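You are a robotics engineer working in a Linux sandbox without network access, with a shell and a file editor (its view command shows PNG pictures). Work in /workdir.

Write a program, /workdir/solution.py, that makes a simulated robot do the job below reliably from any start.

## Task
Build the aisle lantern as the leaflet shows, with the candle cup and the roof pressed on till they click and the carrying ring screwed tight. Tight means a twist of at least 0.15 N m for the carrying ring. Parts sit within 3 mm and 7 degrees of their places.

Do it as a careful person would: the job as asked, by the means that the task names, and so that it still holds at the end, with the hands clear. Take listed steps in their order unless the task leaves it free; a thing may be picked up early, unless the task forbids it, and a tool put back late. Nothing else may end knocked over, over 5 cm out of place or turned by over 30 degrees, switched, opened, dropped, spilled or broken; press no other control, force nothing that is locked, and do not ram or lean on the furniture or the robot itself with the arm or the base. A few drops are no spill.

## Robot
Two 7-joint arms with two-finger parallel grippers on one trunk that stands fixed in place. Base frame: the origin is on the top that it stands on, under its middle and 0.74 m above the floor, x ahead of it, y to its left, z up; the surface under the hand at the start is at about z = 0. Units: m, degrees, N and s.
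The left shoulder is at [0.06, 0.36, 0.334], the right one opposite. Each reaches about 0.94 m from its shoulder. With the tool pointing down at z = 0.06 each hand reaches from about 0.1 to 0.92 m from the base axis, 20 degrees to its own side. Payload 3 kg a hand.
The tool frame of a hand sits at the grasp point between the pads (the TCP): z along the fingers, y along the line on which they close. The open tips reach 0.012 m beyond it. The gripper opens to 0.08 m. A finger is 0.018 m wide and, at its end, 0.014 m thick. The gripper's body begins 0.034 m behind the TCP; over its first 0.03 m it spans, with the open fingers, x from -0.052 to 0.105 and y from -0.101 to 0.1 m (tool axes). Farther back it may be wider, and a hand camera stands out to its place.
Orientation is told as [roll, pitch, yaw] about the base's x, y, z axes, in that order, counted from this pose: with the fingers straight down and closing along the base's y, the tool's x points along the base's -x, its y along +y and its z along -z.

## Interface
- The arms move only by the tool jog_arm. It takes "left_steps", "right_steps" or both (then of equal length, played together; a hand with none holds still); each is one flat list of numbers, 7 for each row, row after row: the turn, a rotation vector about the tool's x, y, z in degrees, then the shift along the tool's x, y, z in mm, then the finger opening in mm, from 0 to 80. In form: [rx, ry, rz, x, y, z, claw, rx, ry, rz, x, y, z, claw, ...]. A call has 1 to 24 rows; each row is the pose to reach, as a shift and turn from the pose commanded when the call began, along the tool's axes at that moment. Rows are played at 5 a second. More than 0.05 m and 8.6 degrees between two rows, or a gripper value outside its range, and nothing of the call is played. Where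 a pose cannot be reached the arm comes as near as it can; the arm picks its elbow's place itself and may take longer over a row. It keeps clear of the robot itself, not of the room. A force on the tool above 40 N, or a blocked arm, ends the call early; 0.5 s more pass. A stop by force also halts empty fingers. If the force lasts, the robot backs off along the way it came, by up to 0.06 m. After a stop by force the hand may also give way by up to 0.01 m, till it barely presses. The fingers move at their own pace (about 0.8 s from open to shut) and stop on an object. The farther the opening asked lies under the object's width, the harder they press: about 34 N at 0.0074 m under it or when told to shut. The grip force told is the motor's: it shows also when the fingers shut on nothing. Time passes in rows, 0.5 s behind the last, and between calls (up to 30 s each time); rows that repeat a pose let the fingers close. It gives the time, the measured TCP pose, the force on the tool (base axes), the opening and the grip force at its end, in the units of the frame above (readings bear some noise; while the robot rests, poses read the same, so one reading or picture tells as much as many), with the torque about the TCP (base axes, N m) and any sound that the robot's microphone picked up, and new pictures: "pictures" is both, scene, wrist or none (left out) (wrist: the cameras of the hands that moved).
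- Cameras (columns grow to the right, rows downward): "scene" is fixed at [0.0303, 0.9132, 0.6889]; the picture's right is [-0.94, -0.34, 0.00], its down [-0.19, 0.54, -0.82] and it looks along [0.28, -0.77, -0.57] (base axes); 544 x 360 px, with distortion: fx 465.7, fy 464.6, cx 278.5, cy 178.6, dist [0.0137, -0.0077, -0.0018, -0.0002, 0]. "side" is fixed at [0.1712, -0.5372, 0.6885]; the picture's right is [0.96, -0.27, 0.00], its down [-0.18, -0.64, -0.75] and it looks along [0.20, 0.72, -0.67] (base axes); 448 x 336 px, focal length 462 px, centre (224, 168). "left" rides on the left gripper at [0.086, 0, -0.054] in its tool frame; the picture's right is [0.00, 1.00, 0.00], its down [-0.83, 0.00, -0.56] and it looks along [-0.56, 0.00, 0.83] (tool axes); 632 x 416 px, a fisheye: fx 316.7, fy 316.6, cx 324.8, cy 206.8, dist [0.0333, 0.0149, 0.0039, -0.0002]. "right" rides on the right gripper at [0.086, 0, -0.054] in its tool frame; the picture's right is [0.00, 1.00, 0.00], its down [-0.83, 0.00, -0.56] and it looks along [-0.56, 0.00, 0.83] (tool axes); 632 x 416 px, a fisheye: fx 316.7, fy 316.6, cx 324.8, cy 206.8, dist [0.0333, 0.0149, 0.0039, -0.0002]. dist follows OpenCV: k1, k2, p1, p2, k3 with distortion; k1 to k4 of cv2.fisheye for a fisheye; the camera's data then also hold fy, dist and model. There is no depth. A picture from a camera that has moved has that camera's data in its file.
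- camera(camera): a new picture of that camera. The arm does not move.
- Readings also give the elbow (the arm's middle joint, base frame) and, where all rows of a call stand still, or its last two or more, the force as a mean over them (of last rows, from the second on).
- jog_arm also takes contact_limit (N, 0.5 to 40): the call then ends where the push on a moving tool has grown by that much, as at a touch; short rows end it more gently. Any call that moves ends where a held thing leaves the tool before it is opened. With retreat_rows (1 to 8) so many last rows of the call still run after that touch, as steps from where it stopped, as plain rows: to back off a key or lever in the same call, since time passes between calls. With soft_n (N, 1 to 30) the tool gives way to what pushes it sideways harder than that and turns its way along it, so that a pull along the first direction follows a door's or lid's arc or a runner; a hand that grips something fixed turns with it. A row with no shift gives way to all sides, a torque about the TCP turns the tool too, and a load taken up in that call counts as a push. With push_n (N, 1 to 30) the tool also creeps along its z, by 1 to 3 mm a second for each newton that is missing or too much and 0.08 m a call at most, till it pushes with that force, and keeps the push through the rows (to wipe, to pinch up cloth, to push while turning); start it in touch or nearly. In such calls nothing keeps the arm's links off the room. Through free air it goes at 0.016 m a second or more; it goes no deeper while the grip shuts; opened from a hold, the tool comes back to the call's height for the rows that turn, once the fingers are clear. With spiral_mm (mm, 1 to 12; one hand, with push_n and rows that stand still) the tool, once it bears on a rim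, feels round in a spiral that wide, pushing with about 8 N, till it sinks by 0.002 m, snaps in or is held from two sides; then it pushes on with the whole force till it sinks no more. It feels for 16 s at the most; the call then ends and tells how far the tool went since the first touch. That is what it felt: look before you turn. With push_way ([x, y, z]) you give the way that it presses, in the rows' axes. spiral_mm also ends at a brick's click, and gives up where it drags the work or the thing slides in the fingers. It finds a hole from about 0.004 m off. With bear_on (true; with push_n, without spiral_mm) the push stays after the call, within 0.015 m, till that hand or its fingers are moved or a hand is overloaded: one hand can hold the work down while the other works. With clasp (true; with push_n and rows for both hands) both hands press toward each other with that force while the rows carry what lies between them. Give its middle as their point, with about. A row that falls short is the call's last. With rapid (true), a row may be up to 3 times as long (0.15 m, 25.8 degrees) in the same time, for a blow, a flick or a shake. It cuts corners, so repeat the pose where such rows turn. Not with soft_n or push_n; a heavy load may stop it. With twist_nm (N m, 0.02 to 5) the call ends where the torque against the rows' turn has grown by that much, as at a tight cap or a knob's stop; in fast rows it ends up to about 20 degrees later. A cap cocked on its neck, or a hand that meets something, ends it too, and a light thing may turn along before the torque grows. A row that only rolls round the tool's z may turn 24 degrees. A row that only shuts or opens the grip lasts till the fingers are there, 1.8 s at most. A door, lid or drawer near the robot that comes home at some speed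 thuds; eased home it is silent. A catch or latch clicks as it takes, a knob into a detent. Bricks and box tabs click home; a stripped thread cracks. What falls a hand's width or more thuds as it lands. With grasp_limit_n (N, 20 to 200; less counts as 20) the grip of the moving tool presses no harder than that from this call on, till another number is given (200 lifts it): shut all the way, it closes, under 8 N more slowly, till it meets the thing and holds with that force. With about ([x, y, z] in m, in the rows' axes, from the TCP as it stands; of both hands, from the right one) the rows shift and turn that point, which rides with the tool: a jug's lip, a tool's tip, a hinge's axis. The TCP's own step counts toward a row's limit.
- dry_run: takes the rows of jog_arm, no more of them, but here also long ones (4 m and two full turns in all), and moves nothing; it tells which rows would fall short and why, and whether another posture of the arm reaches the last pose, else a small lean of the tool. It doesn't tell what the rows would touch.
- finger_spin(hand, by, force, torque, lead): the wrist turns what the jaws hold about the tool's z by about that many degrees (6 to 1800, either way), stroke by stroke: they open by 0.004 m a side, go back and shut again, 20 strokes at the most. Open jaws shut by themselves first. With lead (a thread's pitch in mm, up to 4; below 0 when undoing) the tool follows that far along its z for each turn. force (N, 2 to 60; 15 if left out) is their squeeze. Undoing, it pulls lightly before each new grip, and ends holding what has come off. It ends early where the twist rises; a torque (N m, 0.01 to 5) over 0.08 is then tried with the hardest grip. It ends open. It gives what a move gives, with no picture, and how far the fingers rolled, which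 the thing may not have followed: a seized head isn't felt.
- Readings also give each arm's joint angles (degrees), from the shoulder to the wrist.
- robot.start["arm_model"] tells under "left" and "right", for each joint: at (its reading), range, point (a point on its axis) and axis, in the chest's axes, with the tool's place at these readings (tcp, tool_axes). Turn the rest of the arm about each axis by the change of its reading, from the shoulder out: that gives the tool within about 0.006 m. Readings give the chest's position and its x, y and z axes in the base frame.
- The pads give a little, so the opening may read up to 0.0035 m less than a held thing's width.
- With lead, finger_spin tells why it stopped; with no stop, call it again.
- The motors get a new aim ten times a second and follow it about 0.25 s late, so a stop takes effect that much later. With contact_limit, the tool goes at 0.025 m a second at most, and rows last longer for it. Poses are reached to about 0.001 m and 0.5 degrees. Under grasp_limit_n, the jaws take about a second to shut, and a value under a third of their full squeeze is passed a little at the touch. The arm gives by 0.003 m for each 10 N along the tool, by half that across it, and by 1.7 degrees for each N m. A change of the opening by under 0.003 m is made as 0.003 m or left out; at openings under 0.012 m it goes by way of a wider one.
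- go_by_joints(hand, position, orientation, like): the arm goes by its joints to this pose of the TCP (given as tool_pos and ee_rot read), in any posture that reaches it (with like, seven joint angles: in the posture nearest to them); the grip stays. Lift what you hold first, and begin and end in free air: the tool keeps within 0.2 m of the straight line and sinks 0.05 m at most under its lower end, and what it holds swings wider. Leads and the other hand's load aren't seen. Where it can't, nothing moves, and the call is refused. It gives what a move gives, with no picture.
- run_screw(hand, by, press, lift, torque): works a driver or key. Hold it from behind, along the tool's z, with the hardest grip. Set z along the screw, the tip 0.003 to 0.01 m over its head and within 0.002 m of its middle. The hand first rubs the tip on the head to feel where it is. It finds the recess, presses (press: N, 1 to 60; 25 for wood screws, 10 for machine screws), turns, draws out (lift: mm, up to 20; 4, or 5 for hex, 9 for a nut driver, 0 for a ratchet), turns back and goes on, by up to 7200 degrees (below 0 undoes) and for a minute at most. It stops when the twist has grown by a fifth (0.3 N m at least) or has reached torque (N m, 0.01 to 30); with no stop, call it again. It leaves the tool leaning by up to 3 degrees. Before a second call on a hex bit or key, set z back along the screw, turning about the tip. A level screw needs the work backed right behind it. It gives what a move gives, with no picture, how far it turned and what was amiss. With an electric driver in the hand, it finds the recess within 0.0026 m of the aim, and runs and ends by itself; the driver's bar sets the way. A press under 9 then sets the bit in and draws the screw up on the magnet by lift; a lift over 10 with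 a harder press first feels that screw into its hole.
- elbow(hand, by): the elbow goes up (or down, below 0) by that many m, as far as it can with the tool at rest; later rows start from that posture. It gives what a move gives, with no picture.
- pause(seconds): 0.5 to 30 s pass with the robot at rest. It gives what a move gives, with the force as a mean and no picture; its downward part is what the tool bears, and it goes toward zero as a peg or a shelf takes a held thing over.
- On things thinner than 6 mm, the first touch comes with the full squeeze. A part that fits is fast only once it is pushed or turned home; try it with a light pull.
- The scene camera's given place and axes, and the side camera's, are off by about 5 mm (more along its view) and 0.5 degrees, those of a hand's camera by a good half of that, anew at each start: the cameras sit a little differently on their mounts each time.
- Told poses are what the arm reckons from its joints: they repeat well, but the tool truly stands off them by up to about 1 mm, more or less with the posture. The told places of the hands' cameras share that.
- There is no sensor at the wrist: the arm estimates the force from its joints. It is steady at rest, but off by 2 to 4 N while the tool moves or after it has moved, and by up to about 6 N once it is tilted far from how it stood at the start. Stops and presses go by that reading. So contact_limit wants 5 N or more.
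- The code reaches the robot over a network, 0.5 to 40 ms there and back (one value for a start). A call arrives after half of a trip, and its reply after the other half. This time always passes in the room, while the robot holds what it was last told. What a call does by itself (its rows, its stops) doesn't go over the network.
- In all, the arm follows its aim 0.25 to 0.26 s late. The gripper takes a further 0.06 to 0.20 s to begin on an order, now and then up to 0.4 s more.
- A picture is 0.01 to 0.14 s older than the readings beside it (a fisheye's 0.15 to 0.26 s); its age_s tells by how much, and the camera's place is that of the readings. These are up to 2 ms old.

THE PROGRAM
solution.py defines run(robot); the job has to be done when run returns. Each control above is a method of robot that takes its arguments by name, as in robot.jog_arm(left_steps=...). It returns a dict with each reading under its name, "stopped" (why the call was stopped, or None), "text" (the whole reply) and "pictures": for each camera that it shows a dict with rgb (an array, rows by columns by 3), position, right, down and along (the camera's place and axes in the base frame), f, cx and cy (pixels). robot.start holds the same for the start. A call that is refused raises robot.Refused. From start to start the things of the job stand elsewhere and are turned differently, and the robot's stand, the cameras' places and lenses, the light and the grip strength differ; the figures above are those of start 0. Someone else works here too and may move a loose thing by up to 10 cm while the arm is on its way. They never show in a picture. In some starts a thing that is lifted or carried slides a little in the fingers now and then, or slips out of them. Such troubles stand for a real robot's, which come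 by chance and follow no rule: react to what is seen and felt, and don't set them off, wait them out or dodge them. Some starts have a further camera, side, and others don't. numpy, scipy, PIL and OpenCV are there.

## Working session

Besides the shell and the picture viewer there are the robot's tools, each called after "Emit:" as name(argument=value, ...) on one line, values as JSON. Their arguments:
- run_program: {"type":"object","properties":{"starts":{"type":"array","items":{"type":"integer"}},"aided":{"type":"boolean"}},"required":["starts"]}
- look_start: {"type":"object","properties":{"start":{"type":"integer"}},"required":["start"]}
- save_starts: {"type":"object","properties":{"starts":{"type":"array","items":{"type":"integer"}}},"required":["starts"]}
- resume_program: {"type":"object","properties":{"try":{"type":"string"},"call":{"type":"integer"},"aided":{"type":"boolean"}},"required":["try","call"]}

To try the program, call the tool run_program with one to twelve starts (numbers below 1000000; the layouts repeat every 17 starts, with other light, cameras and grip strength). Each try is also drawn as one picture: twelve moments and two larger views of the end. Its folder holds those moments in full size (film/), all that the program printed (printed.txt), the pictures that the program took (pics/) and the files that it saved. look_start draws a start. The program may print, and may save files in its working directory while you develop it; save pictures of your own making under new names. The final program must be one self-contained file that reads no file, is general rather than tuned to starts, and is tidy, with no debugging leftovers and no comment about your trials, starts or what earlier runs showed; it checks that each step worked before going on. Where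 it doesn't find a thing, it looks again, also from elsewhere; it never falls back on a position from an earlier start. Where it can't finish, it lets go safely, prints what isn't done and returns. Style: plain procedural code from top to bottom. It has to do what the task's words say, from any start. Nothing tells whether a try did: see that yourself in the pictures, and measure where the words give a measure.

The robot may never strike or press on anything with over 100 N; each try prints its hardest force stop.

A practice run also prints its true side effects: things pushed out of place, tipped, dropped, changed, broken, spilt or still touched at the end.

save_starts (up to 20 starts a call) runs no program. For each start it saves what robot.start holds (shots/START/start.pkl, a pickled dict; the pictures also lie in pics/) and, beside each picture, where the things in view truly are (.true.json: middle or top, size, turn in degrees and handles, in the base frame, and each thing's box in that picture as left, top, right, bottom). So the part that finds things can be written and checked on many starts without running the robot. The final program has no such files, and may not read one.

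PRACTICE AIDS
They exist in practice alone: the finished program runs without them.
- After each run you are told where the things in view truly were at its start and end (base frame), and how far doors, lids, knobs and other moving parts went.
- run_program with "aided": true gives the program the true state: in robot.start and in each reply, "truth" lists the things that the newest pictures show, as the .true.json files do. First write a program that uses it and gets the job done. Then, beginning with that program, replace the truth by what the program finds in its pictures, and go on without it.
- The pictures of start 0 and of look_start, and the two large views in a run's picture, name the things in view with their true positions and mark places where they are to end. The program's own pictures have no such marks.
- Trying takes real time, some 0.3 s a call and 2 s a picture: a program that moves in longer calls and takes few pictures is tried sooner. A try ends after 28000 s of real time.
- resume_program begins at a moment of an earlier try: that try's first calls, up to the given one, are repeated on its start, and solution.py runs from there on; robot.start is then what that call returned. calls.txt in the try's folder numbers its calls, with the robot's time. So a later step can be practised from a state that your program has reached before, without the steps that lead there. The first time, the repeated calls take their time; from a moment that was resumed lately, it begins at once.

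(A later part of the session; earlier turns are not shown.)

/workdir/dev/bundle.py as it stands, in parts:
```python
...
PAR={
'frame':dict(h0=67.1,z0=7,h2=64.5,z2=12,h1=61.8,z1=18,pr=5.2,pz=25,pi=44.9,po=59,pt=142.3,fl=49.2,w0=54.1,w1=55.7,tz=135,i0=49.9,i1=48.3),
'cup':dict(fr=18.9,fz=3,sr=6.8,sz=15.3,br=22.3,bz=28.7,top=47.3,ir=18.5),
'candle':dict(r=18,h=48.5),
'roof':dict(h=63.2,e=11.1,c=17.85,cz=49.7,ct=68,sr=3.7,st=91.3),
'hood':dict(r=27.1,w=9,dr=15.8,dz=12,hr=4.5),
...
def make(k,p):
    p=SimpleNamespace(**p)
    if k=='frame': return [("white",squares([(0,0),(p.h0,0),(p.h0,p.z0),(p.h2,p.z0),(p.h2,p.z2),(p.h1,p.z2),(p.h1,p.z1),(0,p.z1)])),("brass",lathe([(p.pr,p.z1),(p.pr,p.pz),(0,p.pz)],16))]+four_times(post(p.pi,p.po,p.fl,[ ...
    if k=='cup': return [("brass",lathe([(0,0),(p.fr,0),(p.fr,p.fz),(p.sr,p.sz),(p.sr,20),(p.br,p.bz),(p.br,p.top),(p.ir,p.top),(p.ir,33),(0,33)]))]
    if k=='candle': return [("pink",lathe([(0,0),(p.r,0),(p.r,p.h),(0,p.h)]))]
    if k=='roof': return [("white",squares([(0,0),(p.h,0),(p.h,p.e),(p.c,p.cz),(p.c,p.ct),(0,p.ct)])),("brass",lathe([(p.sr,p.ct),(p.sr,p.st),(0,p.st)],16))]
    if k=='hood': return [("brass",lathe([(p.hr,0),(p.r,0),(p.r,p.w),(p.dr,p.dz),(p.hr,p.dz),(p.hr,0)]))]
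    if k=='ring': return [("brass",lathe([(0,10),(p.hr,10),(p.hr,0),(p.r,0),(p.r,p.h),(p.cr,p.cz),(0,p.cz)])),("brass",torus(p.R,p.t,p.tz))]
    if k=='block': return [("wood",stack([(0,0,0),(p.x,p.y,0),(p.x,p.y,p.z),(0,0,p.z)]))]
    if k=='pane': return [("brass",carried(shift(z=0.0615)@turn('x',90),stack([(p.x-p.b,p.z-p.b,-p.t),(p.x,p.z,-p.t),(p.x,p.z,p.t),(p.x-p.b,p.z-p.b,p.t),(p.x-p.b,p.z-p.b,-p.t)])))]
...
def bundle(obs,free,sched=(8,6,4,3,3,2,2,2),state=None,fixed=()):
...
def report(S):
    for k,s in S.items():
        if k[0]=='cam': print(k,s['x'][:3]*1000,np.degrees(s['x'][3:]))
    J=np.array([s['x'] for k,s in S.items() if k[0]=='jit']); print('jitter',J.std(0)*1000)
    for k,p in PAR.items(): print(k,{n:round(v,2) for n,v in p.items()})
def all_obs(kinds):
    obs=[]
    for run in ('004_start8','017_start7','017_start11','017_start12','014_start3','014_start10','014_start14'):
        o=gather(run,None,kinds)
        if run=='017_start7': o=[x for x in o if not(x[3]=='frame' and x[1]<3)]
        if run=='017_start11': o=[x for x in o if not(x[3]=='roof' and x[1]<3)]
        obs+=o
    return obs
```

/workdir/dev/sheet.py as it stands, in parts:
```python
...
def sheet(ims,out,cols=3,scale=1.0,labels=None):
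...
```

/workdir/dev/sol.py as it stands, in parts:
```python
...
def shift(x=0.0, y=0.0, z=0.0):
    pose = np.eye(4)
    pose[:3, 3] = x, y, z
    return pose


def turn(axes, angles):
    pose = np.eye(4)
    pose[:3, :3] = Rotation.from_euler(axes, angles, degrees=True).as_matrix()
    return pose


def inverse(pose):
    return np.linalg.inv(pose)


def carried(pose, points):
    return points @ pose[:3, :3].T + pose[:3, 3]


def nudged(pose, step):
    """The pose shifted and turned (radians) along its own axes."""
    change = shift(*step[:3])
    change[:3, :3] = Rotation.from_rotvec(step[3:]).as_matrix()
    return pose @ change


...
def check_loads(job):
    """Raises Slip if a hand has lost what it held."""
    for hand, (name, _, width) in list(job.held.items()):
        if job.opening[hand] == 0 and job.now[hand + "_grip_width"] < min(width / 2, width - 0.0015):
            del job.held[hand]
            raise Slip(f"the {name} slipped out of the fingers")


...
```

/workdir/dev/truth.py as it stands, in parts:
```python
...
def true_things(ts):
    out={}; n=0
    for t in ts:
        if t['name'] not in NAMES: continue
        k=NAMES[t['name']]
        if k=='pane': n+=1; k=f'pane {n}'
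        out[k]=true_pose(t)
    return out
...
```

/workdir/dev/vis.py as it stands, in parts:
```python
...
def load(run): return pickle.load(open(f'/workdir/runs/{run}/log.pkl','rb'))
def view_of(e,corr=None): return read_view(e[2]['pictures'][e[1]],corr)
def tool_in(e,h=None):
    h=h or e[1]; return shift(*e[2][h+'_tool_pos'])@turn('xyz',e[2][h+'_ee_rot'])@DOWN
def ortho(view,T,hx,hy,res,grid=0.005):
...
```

View /workdir/view/s.png

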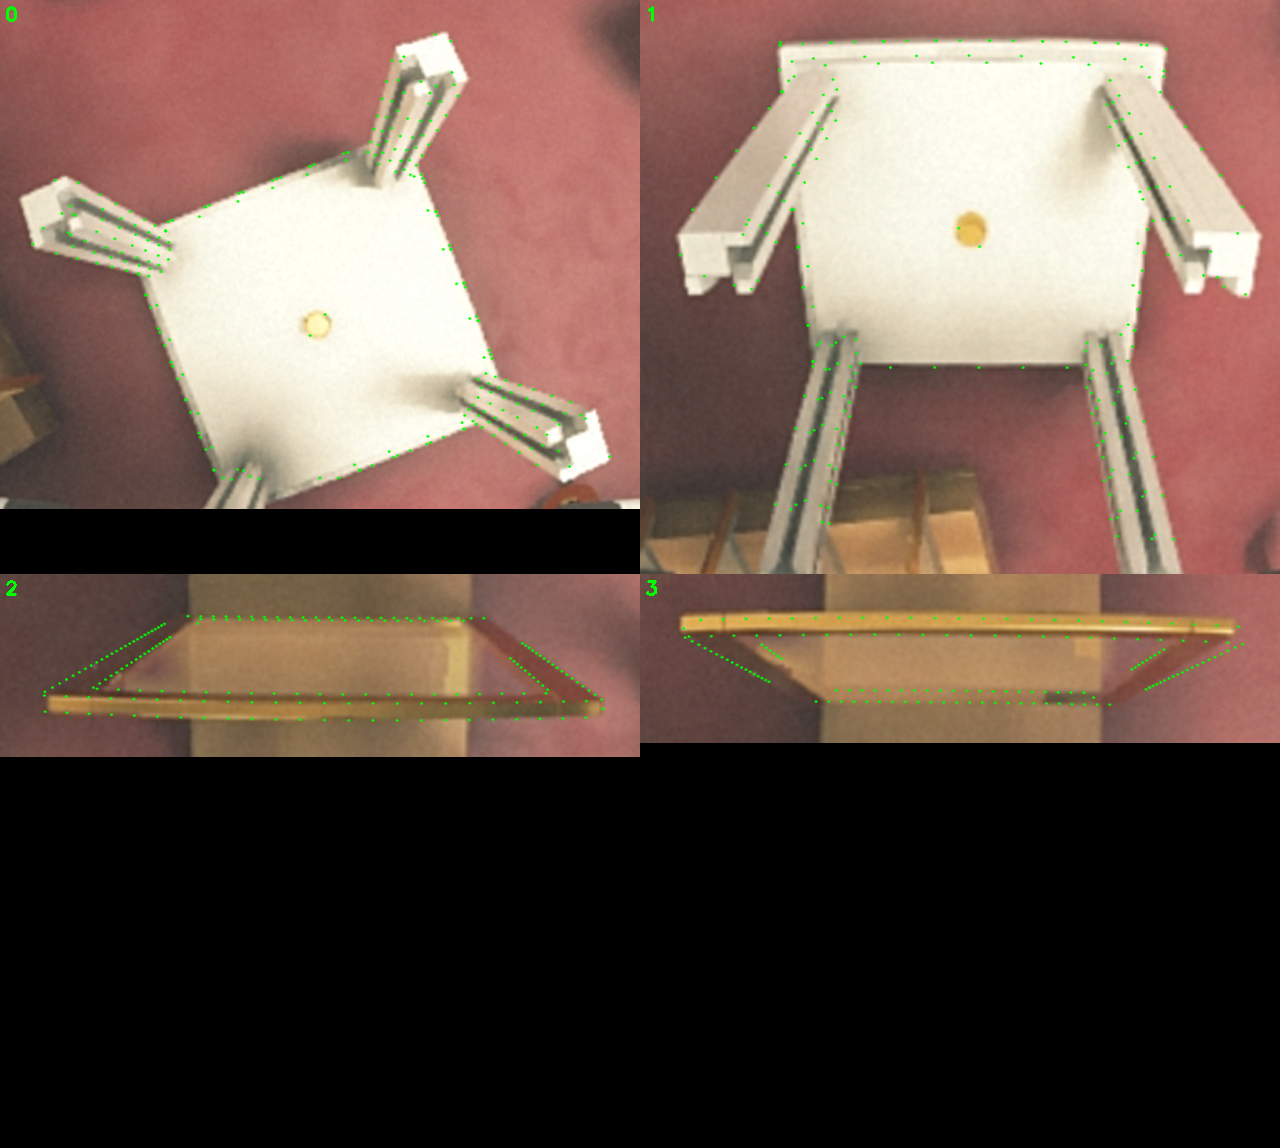

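```bash
cd /workdir/dev; sed -i 's/(p.h1,p.z2),(p.h1,p.z1)/(p.h1,p.z2),(p.h1,p.z1)/' bundle.py; python3 - <<'E'
from bundle import *
import bundle as B
S,P=pickle.load(open('bundle.pkl','rb')); PAR.update(P)
S={k:v for k,v in S.items() if k[0]!='par'}
PAR['frame'].update(h0=67.1,z0=8,h2=61,z2=14,h1=63.3,z1=18); PAR['pane'].update(x=48.5,z=61.5,t=1.5,b=7)
old=B.seen_edges
def se(v,f,P,b,m):
    i=old(v,f,P,b,m); return i[carried(P,f.edges[i,:3])[:,2]>0.0015]
B.seen_edges=se
obs=all_obs(('frame','roof','candle','hood','cup','ring','block'))
S,info=bundle(obs,list(PAR),(3,3,2,2,2,1.5,1.5),S,fixed=[('roof','ct'),('cup','fz'),('frame','pz'),('frame','z1'),('frame','h2')])
report(S)
pickle.dump((S,PAR),open('bundle.pkl','wb'))
def cv(run,i):
    e=load(run)[i]; v=view_of(e); v.camera=nudged(v.camera,S[('cam',run,e[1])]['x']); return v,e
ims=[]
for _,i,k,v,P,f,idx,_,_ in [x for x in info if (x[0],x[1],x[2])==('017_start7',9,'frame')]+[x for x in info if (x[0],x[1],x[2])==('004_start8',3,'frame')]:
    pass
v,e=cv('017_start7',8); T=true_things(e[2]['truth'])
t=S[('thing','017_start7','frame',tuple(T['frame'][:2,3].round(2)))]; ab=shift(*t['init'][:3,3]); F=nudged(ab,t['x'])@inverse(ab)@t['init']
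c=min([F@turn('z',a) for a in(0,90,180,270)],key=lambda A:np.linalg.norm(carried(A,np.array([.067,.067,0]))-v.camera[:3,3]))
ims.append(ortho(v,c@turn('z',-45)@shift(0,0,0)@turn('z',90)@shift(0.09,0,0.012)@turn('x',90),0.02,0.02,0.0001,0.005)[:0] if 0 else ortho(v,c@shift(0.06,0.067,0.012)@turn('x',90),0.02,0.02,0.0001,0.005))
# finger, near face x=+9 mm, both fingers, several openings
for run,i in (('017_start11',0),('017_start11',1),('017_start11',7),('014_start3',8),('004_start8',12)):
    v,e=cv(run,i); w=e[2][e[1]+'_grip_width']; print(run,i,e[0],w)
    ims.append(ortho(v,tool_in(e)@shift(0.009,w/2+0.01,-0.005)@turn('xz',(90,90)),0.02,0.02,0.0001,0.005))
sheet(ims,'../view/s.png',3,1)
E
```

```text
('cam', '004_start8', 'right') [ 1.6098 -1.2035 -2.491 ] [-0.2453  0.5531 -0.0991]
('cam', '017_start7', 'left') [-0.9157  0.7661 -6.06  ] [-0.2228  0.0275  0.169 ]
('cam', '017_start11', 'right') [0.4587 3.4071 2.3747] [-0.1004  0.1185 -0.0858]
('cam', '017_start12', 'right') [-1.6288  2.8344 -3.8675] [-0.1586  0.164  -0.0291]
('cam', '014_start3', 'right') [0.215  1.4189 2.2803] [-0.0072 -0.1874  0.2866]
('cam', '014_start3', 'left') [-1.467   1.8529 -5.3873] [ 0.011   0.1679 -0.3181]
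('cam', '014_start10', 'right') [ 0.3885 -0.4009  4.3866] [-0.3532  0.4137  0.1432]
('cam', '014_start14', 'right') [-0.8869 -0.1746  6.686 ] [-0.0823  0.117   0.0506]
('cam', '014_start14', 'left') [-0.2262 -2.3987  5.2536] [-0.3511  0.0139  0.1979]
('cam', '014_start10', 'left') [ -0.6843  -0.7754 -10.7339] [ 0.1829 -0.0947 -0.2778]
jitter [0.1336 0.1286 0.1024 0.2974 0.3729 0.2331]
frame {'h0': 67.43, 'z0': 8.4, 'h2': 61, 'z2': 12.48, 'h1': 61.96, 'z1': 18, 'pr': 5.52, 'pz': 25, 'pi': 45.0, 'po': 59.2, 'pt': 141.9, 'fl': 49.06, 'w0': 54.02, 'w1': 56.01, 'tz': 137.68, 'i0': 50.16, 'i1': 48.21}
cup {'fr': 19.06, 'fz': 3, 'sr': 6.65, 'sz': 15.84, 'br': 22.25, 'bz': 29.06, 'top': 47.52, 'ir': 18.33}
candle {'r': 17.98, 'h': 49.38}
roof {'h': 63.28, 'e': 11.2, 'c': 17.81, 'cz': 49.68, 'ct': 68, 'sr': 3.92, 'st': 91.24}
hood {'r': 27.16, 'w': 9.17, 'dr': 15.8, 'dz': 12.31, 'hr': 4.48}
ring {'r': 13.83, 'h': 11.3, 'cr': 4.61, 'cz': 21.01, 'hr': 5.54, 'R': 14.89, 't': 2.54, 'tz': 36.19}
block {'x': 95.97, 'y': 40.0, 'z': 31.71}
pane {'x': 48.5, 'z': 61.5, 't': 1.5, 'b': 7}
017_start11 0 frame 0.0799
017_start11 1 frame 0.0194
017_start11 7 block 0.0198
014_start3 8 calib 0.002
004_start8 12 candle cup 0.08
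```

View /workdir/view/s.png

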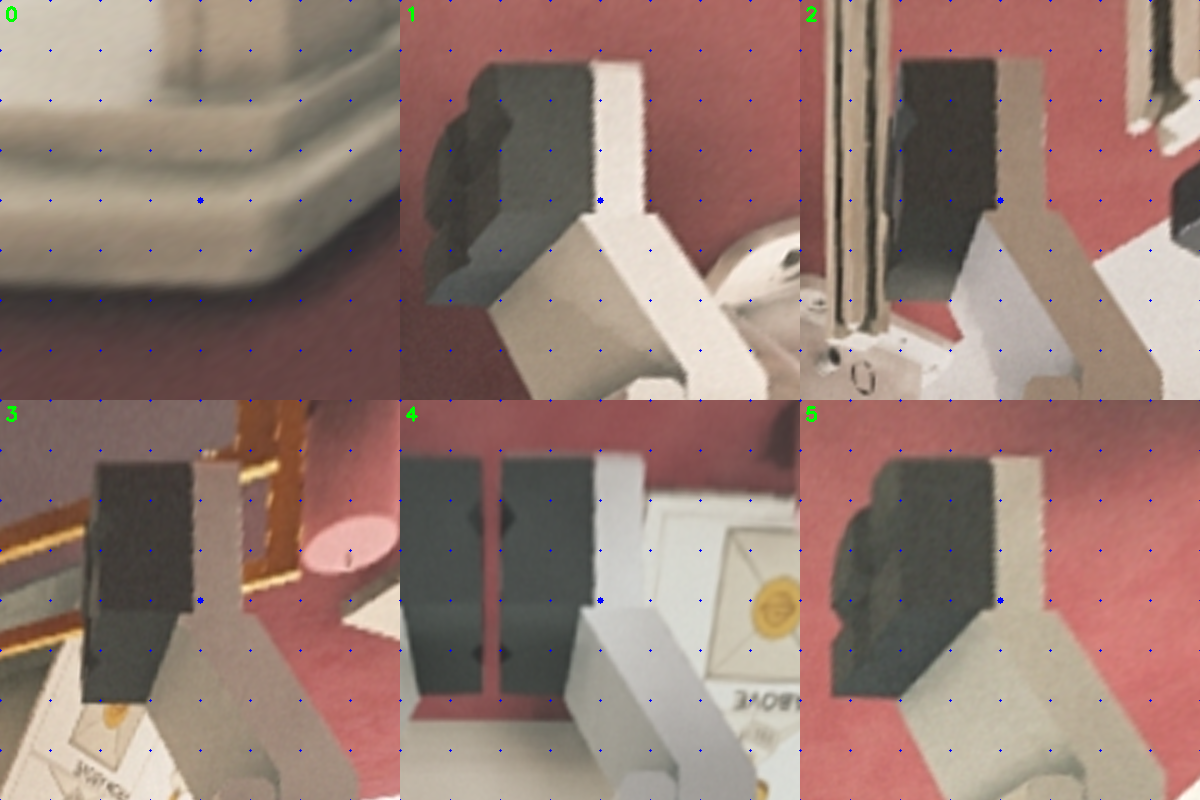

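```bash
cd /workdir && ls && wc -l src/*.py dev/*.py && cat src/p1_basics.py src/p2_shapes.py
```

```text
dev
pics
runs
shots
solution.py
src
start0
view
   76 src/p1_basics.py
   89 src/p2_shapes.py
  158 src/p3_vision.py
  322 src/p4_arms.py
    5 dev/build.py
   91 dev/bundle.py
   23 dev/geo.py
   22 dev/harness.py
   72 dev/lib.py
   13 dev/probe_eval.py
   59 dev/ringtest.py
   20 dev/sheet.py
  645 dev/sol.py
   36 dev/survey_test.py
   30 dev/truth.py
   28 dev/vis.py
 1689 total
"""Builds the aisle lantern: cup, candle, four panes, roof, hood and carrying ring.

Lengths are in metres and angles in degrees unless a name says otherwise. A pose is a 4x4 matrix.
"""
import itertools
from types import SimpleNamespace

import cv2
import numpy as np
from scipy import ndimage
from scipy.spatial import ConvexHull
from scipy.spatial.distance import cdist
from scipy.spatial.transform import Rotation

HANDS = ("left", "right")
OTHER = {"left": "right", "right": "left"}


class Trouble(Exception):
    """A step did not work out."""


# ---------------------------------------------------------------- poses


def shift(x=0.0, y=0.0, z=0.0):
    pose = np.eye(4)
    pose[:3, 3] = x, y, z
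    return pose


def turn(axes, angles):
    pose = np.eye(4)
    pose[:3, :3] = Rotation.from_euler(axes, angles, degrees=True).as_matrix()
    return pose


def inverse(pose):
    return np.linalg.inv(pose)


def carried(pose, points):
    return points @ pose[:3, :3].T + pose[:3, 3]


def nudged(pose, step):
    """The pose shifted and turned (radians) along its own axes."""
    change = shift(*step[:3])
    change[:3, :3] = Rotation.from_rotvec(step[3:]).as_matrix()
    return pose @ change


def difference(pose, other):
    """The step with which nudged() takes one pose to the other."""
    change = inverse(pose) @ other
    return np.r_[change[:3, 3], Rotation.from_matrix(change[:3, :3]).as_rotvec()]


def distance(pose, other):
    return np.linalg.norm(pose[:3, 3] - other[:3, 3])


def heading(vector):
    return np.degrees(np.arctan2(vector[1], vector[0]))


def lean(pose):
    """The angle between a pose's z and the vertical."""
    return np.degrees(np.arccos(np.clip(pose[2, 2], -1, 1)))


def unit(vectors):
    return vectors / (np.linalg.norm(vectors, axis=-1, keepdims=True) + 1e-15)


DOWN = turn("y", 180)


# ---------------------------------------------------------------- shapes of the things
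# A shape is a set of surfaces, each a grid of corners: rows follow a profile from the bottom up,
# columns go round it. Every thing has its origin in the middle of its foot.


def lathe(profile, sides=36):
    """The surface that a profile of (radius, height) in mm sweeps round z."""
    angles = np.arange(sides) * 2 * np.pi / sides
    return np.array([[(radius * np.cos(a), radius * np.sin(a), z) for a in angles] for radius, z in profile]) / 1000


def stack(levels, x=0, y=0):
    """The surface through rectangles of (half length, half width, height) round (x, y), all in mm."""
    return np.array([[(x + u * length, y + v * width, z) for u, v in ((1, 1), (-1, 1), (-1, -1), (1, -1))]
                     for length, width, z in levels]) / 1000


def squares(levels, x=0, y=0):
    return stack([(half, half, z) for half, z in levels], x, y)


def torus(radius, tube, height):
    angles = np.radians(np.arange(-180, 181, 30))
    profile = np.column_stack([radius + tube * np.cos(angles), tube * np.sin(angles)])
    return carried(shift(z=height / 1000) @ turn("x", 90), lathe(profile, 32))


def post(inner, outer, floor, levels):
    """A corner post with a groove in each of two sides; levels are (outer wall of the grooves, height)."""
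    rows = [[(x, y, z) for x, y in ((outer, outer), (inner, outer), (inner, wall), (floor, wall), (floor, floor),
                                    (wall, floor), (wall, inner), (outer, inner))] for wall, z in levels]
    return np.array(rows + [[(outer - 1, outer - 1, levels[-1][1])] * 8]) / 1000


def four_times(*grids):
    return [("white", carried(turn("z", angle), grid)) for angle in (0, 90, 180, 270) for grid in grids]


def edge_samples(starts, ends, normals, other_normals, spacing):
    """Rows of place, direction and the normals of both faces, spread along edges."""
    lengths = np.linalg.norm(ends - starts, axis=1)
    real = (lengths > 1e-5) & (np.sum(normals * other_normals, axis=1) < 0.9999)
    counts = np.where(real, np.maximum(1, np.round(lengths / spacing)), 0).astype(int)
    index = np.repeat(np.arange(len(counts)), counts)
    part = (np.arange(len(index)) - (np.cumsum(counts) - counts)[index] + 0.5) / counts[index]
    along = (ends - starts)[index]
    return np.hstack([starts[index] + part[:, None] * along, unit(along), normals[index], other_normals[index]])


def face_samples(quads, normals, spacing):
    """Rows of place and normal, spread over faces."""
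    rows = []
    for (a, b, c, d), normal in zip(quads, normals):
        counts = [int(np.linalg.norm(side) / spacing) + 1 for side in ((b - a + c - d) / 2, d - a)]
        u, v = (w.reshape(-1, 1) for w in np.meshgrid(*[(np.arange(n) + 0.5) / n for n in counts]))
        places = (1 - v) * (a + u * (b - a)) + v * (d + u * (c - d))
        rows.append(np.hstack([places, np.tile(normal, (len(places), 1))]))
    return np.vstack(rows)


def shape(surfaces, spacing=0.002):
    """Edges, faces and an outer shell of points for a list of (paint, grid)."""
    edges, faces, paints, all_quads, all_normals = [], [], [], [], []
    for paint, grid in surfaces:
        beside = np.roll(grid, -1, axis=1)
        quads = np.stack([grid[:-1], beside[:-1], beside[1:], grid[1:]], axis=2)
        normals = unit(np.cross(quads[:, :, 2] - quads[:, :, 0], quads[:, :, 3] - quads[:, :, 1]))
        for group in ((grid[1:-1], beside[1:-1], normals[:-1], normals[1:]),
                      (grid[:-1], grid[1:], np.roll(normals, 1, axis=1), normals)):
            edges.append(edge_samples(*(a.reshape(-1, 3) for a in group), spacing))
        all_quads.append(quads.reshape(-1, 4, 3))
        all_normals.append(normals.reshape(-1, 3))
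        faces.append(face_samples(all_quads[-1], all_normals[-1], 4 * spacing))
        paints += [paint] * len(faces[-1])
    edges, faces = np.vstack(edges), np.vstack(faces)
    points = np.vstack([edges[:, :3], faces[:, :3]])
    shell = points[np.unique(np.floor(points / (3 * spacing)), axis=0, return_index=True)[1]]
    return SimpleNamespace(edges=edges, faces=faces, paints=np.array(paints), shell=shell,
                           quads=np.vstack(all_quads), normals=np.vstack(all_normals),
                           low=points.min(axis=0), high=points.max(axis=0))


SHAPES = {}


def kind_of(name):
    return name.split()[0]
```

```bash
cd /workdir && cat src/p3_vision.py
```

```text
# ---------------------------------------------------------------- pictures


def read_view(picture, correction=None):
    """A picture with its camera's pose and lens. The correction acts along the camera's own axes."""
    camera = shift(*picture["position"])
    axes = np.column_stack([picture["right"], picture["down"], picture["along"]])
    camera[:3, :3] = Rotation.from_matrix(axes).as_matrix()
    rgb = np.ascontiguousarray(picture["rgb"][:, :, :3])
    return SimpleNamespace(
        camera=camera if correction is None else camera @ correction, rgb=rgb,
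        lab=cv2.cvtColor(cv2.GaussianBlur(rgb.astype(np.float32) / 255, (0, 0), 0.7), cv2.COLOR_RGB2Lab),
        focal=np.array([picture["f"], picture.get("fy", picture["f"])]), centre=np.array([picture["cx"], picture["cy"]]),
        fisheye=picture.get("model") == "fisheye", dist=np.array(picture.get("dist", np.zeros(5)), float))


def pixels_of(view, points):
    """Where points of the base frame appear in a picture."""
    x, y, z = np.moveaxis((points - view.camera[:3, 3]) @ view.camera[:3, :3], -1, 0)
    off = np.hypot(x, y) + 1e-12
    k = view.dist
    if view.fisheye:
        angle = np.minimum(np.arctan2(off, z), 1.6)
        square = angle * angle
        radius = angle * (1 + square * (k[0] + square * (k[1] + square * (k[2] + square * k[3]))))
    else:
        slope = np.minimum(off / np.maximum(z, 1e-6), 1.5)
        radius = slope * (1 + slope ** 2 * (k[0] + slope ** 2 * k[1]))
    return np.stack([x, y], axis=-1) * (radius / off)[..., None] * view.focal + view.centre


def inside(view, pixels, margin=2):
    height, width = view.rgb.shape[:2]
    return np.all((pixels >= margin) & (pixels <= [width - 1 - margin, height - 1 - margin]), axis=-1)


def sampled(image, pixels):
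    """The image's values at pixels of any array shape."""
    flat = pixels.reshape(-1, 2).astype(np.float32)
    padded = np.pad(flat, ((0, 1024 - len(flat) % 1024), (0, 0))).reshape(-1, 1024, 2)
    values = cv2.remap(image, padded, None, cv2.INTER_LINEAR, borderMode=cv2.BORDER_REPLICATE)
    return values.reshape(-1, *image.shape[2:])[:len(flat)].reshape(*pixels.shape[:-1], *image.shape[2:])


def table_colour(lab):
    hue = np.degrees(np.arctan2(lab[..., 2], lab[..., 1]))
    return (np.hypot(lab[..., 1], lab[..., 2]) > 0.22 * (lab[..., 0] + 16)) & (hue > -15) & (hue < 36)


def find_wall(views):
    """The plane (normal, offset) over the table's far edge, and the corners of the table as seen."""
    ground = np.dstack(np.meshgrid(np.arange(-0.3, 1.2, 0.005), np.arange(-1, 1.2, 0.005), [0.0]))
    seen = np.zeros(ground.shape[:2], bool)
    for view in views:
        pixels = pixels_of(view, ground)
        steep = np.linalg.norm(ground - view.camera[:3, 3], axis=2) < 3 * view.camera[2, 3]
        seen |= ndimage.binary_opening(table_colour(sampled(view.lab, pixels)) & inside(view, pixels) & steep,
                                       iterations=3)
    labels = ndimage.label(seen)[0]
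    table = ground[labels == np.argmax(np.bincount(labels[seen]))]
    normals = np.array([turn("z", angle)[:3, 0] for angle in np.arange(-65, 30, 0.5)])
    offsets = np.percentile(table @ normals.T, 99.8, axis=0)
    best = np.argmax(np.sum(table @ normals.T > offsets - 0.02, axis=0))
    return np.r_[normals[best], offsets[best] + 0.003], table


# ---------------------------------------------------------------- fitting shapes to edges

CHANNEL_WEIGHTS = np.array([1, 1.5, 1.5], np.float32)


def unhidden(view, points, blockers):
    """Which points the camera sees past the blockers, each a (shape, pose)."""
    free = np.ones(len(points), bool)
    for form, pose in blockers:
        back = inverse(pose)
        eye = carried(back, view.camera[:3, 3])
        rays = carried(back, points) - eye
        middle = (form.low + form.high) / 2 - eye
        close = np.linalg.norm(np.cross(unit(rays), middle), axis=1) < np.linalg.norm(form.high - form.low) / 2
        depths = np.sum((form.quads[:, 0] - eye) * form.normals, axis=1)
        front = depths < 0
        if not (close.any() and front.any()):
            continue
        quads = form.quads[front] - eye
        hit = rays[close] @ form.normals[front].T < depths[front] - 1e-4
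        for corner in range(4):
            hit &= rays[close] @ np.cross(quads[:, corner], quads[:, corner - 1]).T >= -1e-14
        free[close] &= ~hit.any(axis=1)
    return free


def seen_edges(view, form, pose, blockers=(), most=600):
    """Indices of the edge samples that show in the view."""
    rays = form.edges[:, :3] - carried(inverse(pose), view.camera[:3, 3])
    first, second = (np.sum(rays * form.edges[:, k:k + 3], axis=1) < 0 for k in (6, 9))
    sharp = np.sum(form.edges[:, 6:9] * form.edges[:, 9:], axis=1) < 0.83
    across = np.abs(np.sum(unit(rays) * form.edges[:, 3:6], axis=1)) < 0.97
    index = np.flatnonzero(((first != second) | (first & sharp)) & across)
    index = index[np.unique(np.linspace(0, len(index) - 1, min(most, len(index))).astype(int))]
    points = carried(pose, form.edges[index, :3])
    return index[inside(view, pixels_of(view, points), 4) & unhidden(view, points, [(form, pose), *blockers])]


def edge_pixels(view, edges, pose):
    """The pixels of edge samples, and the directions across the edges there."""
    pixels = pixels_of(view, carried(pose, edges[:, :3]))
    along = unit(pixels_of(view, carried(pose, edges[:, :3] + 1e-4 * edges[:, 3:6])) - pixels)
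    return pixels, along[:, ::-1] * [1, -1]


def edge_offsets(view, pixels, across, reach):
    """How far across from each pixel the likeliest edge lies, and how clear it is (0 to 1)."""
    steps = np.arange(-np.ceil(reach) - 1, np.ceil(reach) + 1.1, 0.5)
    along = across[:, ::-1] * [1, -1]
    places = pixels[:, None] + steps[:, None] * across[:, None]
    profile = sum(sampled(view.lab, places + side * along[:, None]) for side in (-1, 0, 1)) / 3 * CHANNEL_WEIGHTS
    slope = np.linalg.norm(profile[:, 2:] - profile[:, :-2], axis=2)
    before, here, after = slope[:, :-2], slope[:, 1:-1], slope[:, 2:]
    clear = here ** 2 / (here ** 2 + 9)
    merit = ((here >= before) & (here > after)) * np.sqrt(here) * clear * np.exp(-(steps[2:-2] / reach) ** 2 * 2)
    best = np.arange(len(pixels)), np.argmax(merit, axis=1)
    fraction = (before - after)[best] / np.minimum((before - 2 * here + after)[best], -1e-6) / 2
    return steps[2:-2][best[1]] + np.clip(fraction, -0.5, 0.5) / 2, clear[best] * (merit[best] > 0)


def pixel_pull(view, points, across):
    """How many pixels across its edge each point moves per metre along each base axis."""
    here = pixels_of(view, points)
    return np.column_stack([np.sum((pixels_of(view, points + 1e-5 * axis) - here) * across, axis=1)
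                            for axis in np.eye(3)]) / 1e-5


def fit(view, form, pose, about, spread, blockers=(), reaches=(6, 4, 3, 2, 2, 2)):
    """Moves a shape until its edges lie on those in the picture. Spread tells how far it may shift along and
    turn (radians) round the axes of the pose `about`. Returns the pose and the share of edges that match."""
    rest = inverse(about) @ pose
    step = np.zeros(6)
    match = 0.0
    for reach in reaches:
        frame = nudged(about, step)
        edges = form.edges[seen_edges(view, form, frame @ rest, blockers)]
        if len(edges) < 12:
            return pose, 0.0
        pixels, across = edge_pixels(view, edges, frame @ rest)
        offsets, clear = edge_offsets(view, pixels, across, reach)
        pull = pixel_pull(view, carried(frame @ rest, edges[:, :3]), across) @ frame[:3, :3]
        effect = np.hstack([pull, np.cross(carried(rest, edges[:, :3]), pull)])
        change = np.zeros(6)
        for _ in range(4):
            weights = clear / (1 + ((offsets - effect @ change) / (0.3 * reach)) ** 2) ** 2
            change = np.linalg.solve(effect.T * weights @ effect + np.diag(1 / np.square(spread)),
                                     effect.T * weights @ offsets - step / np.square(spread))
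        step += change
        match = np.mean(clear * np.exp(-((offsets - effect @ change) / 1.2) ** 2))
    return nudged(about, step) @ rest, match
```

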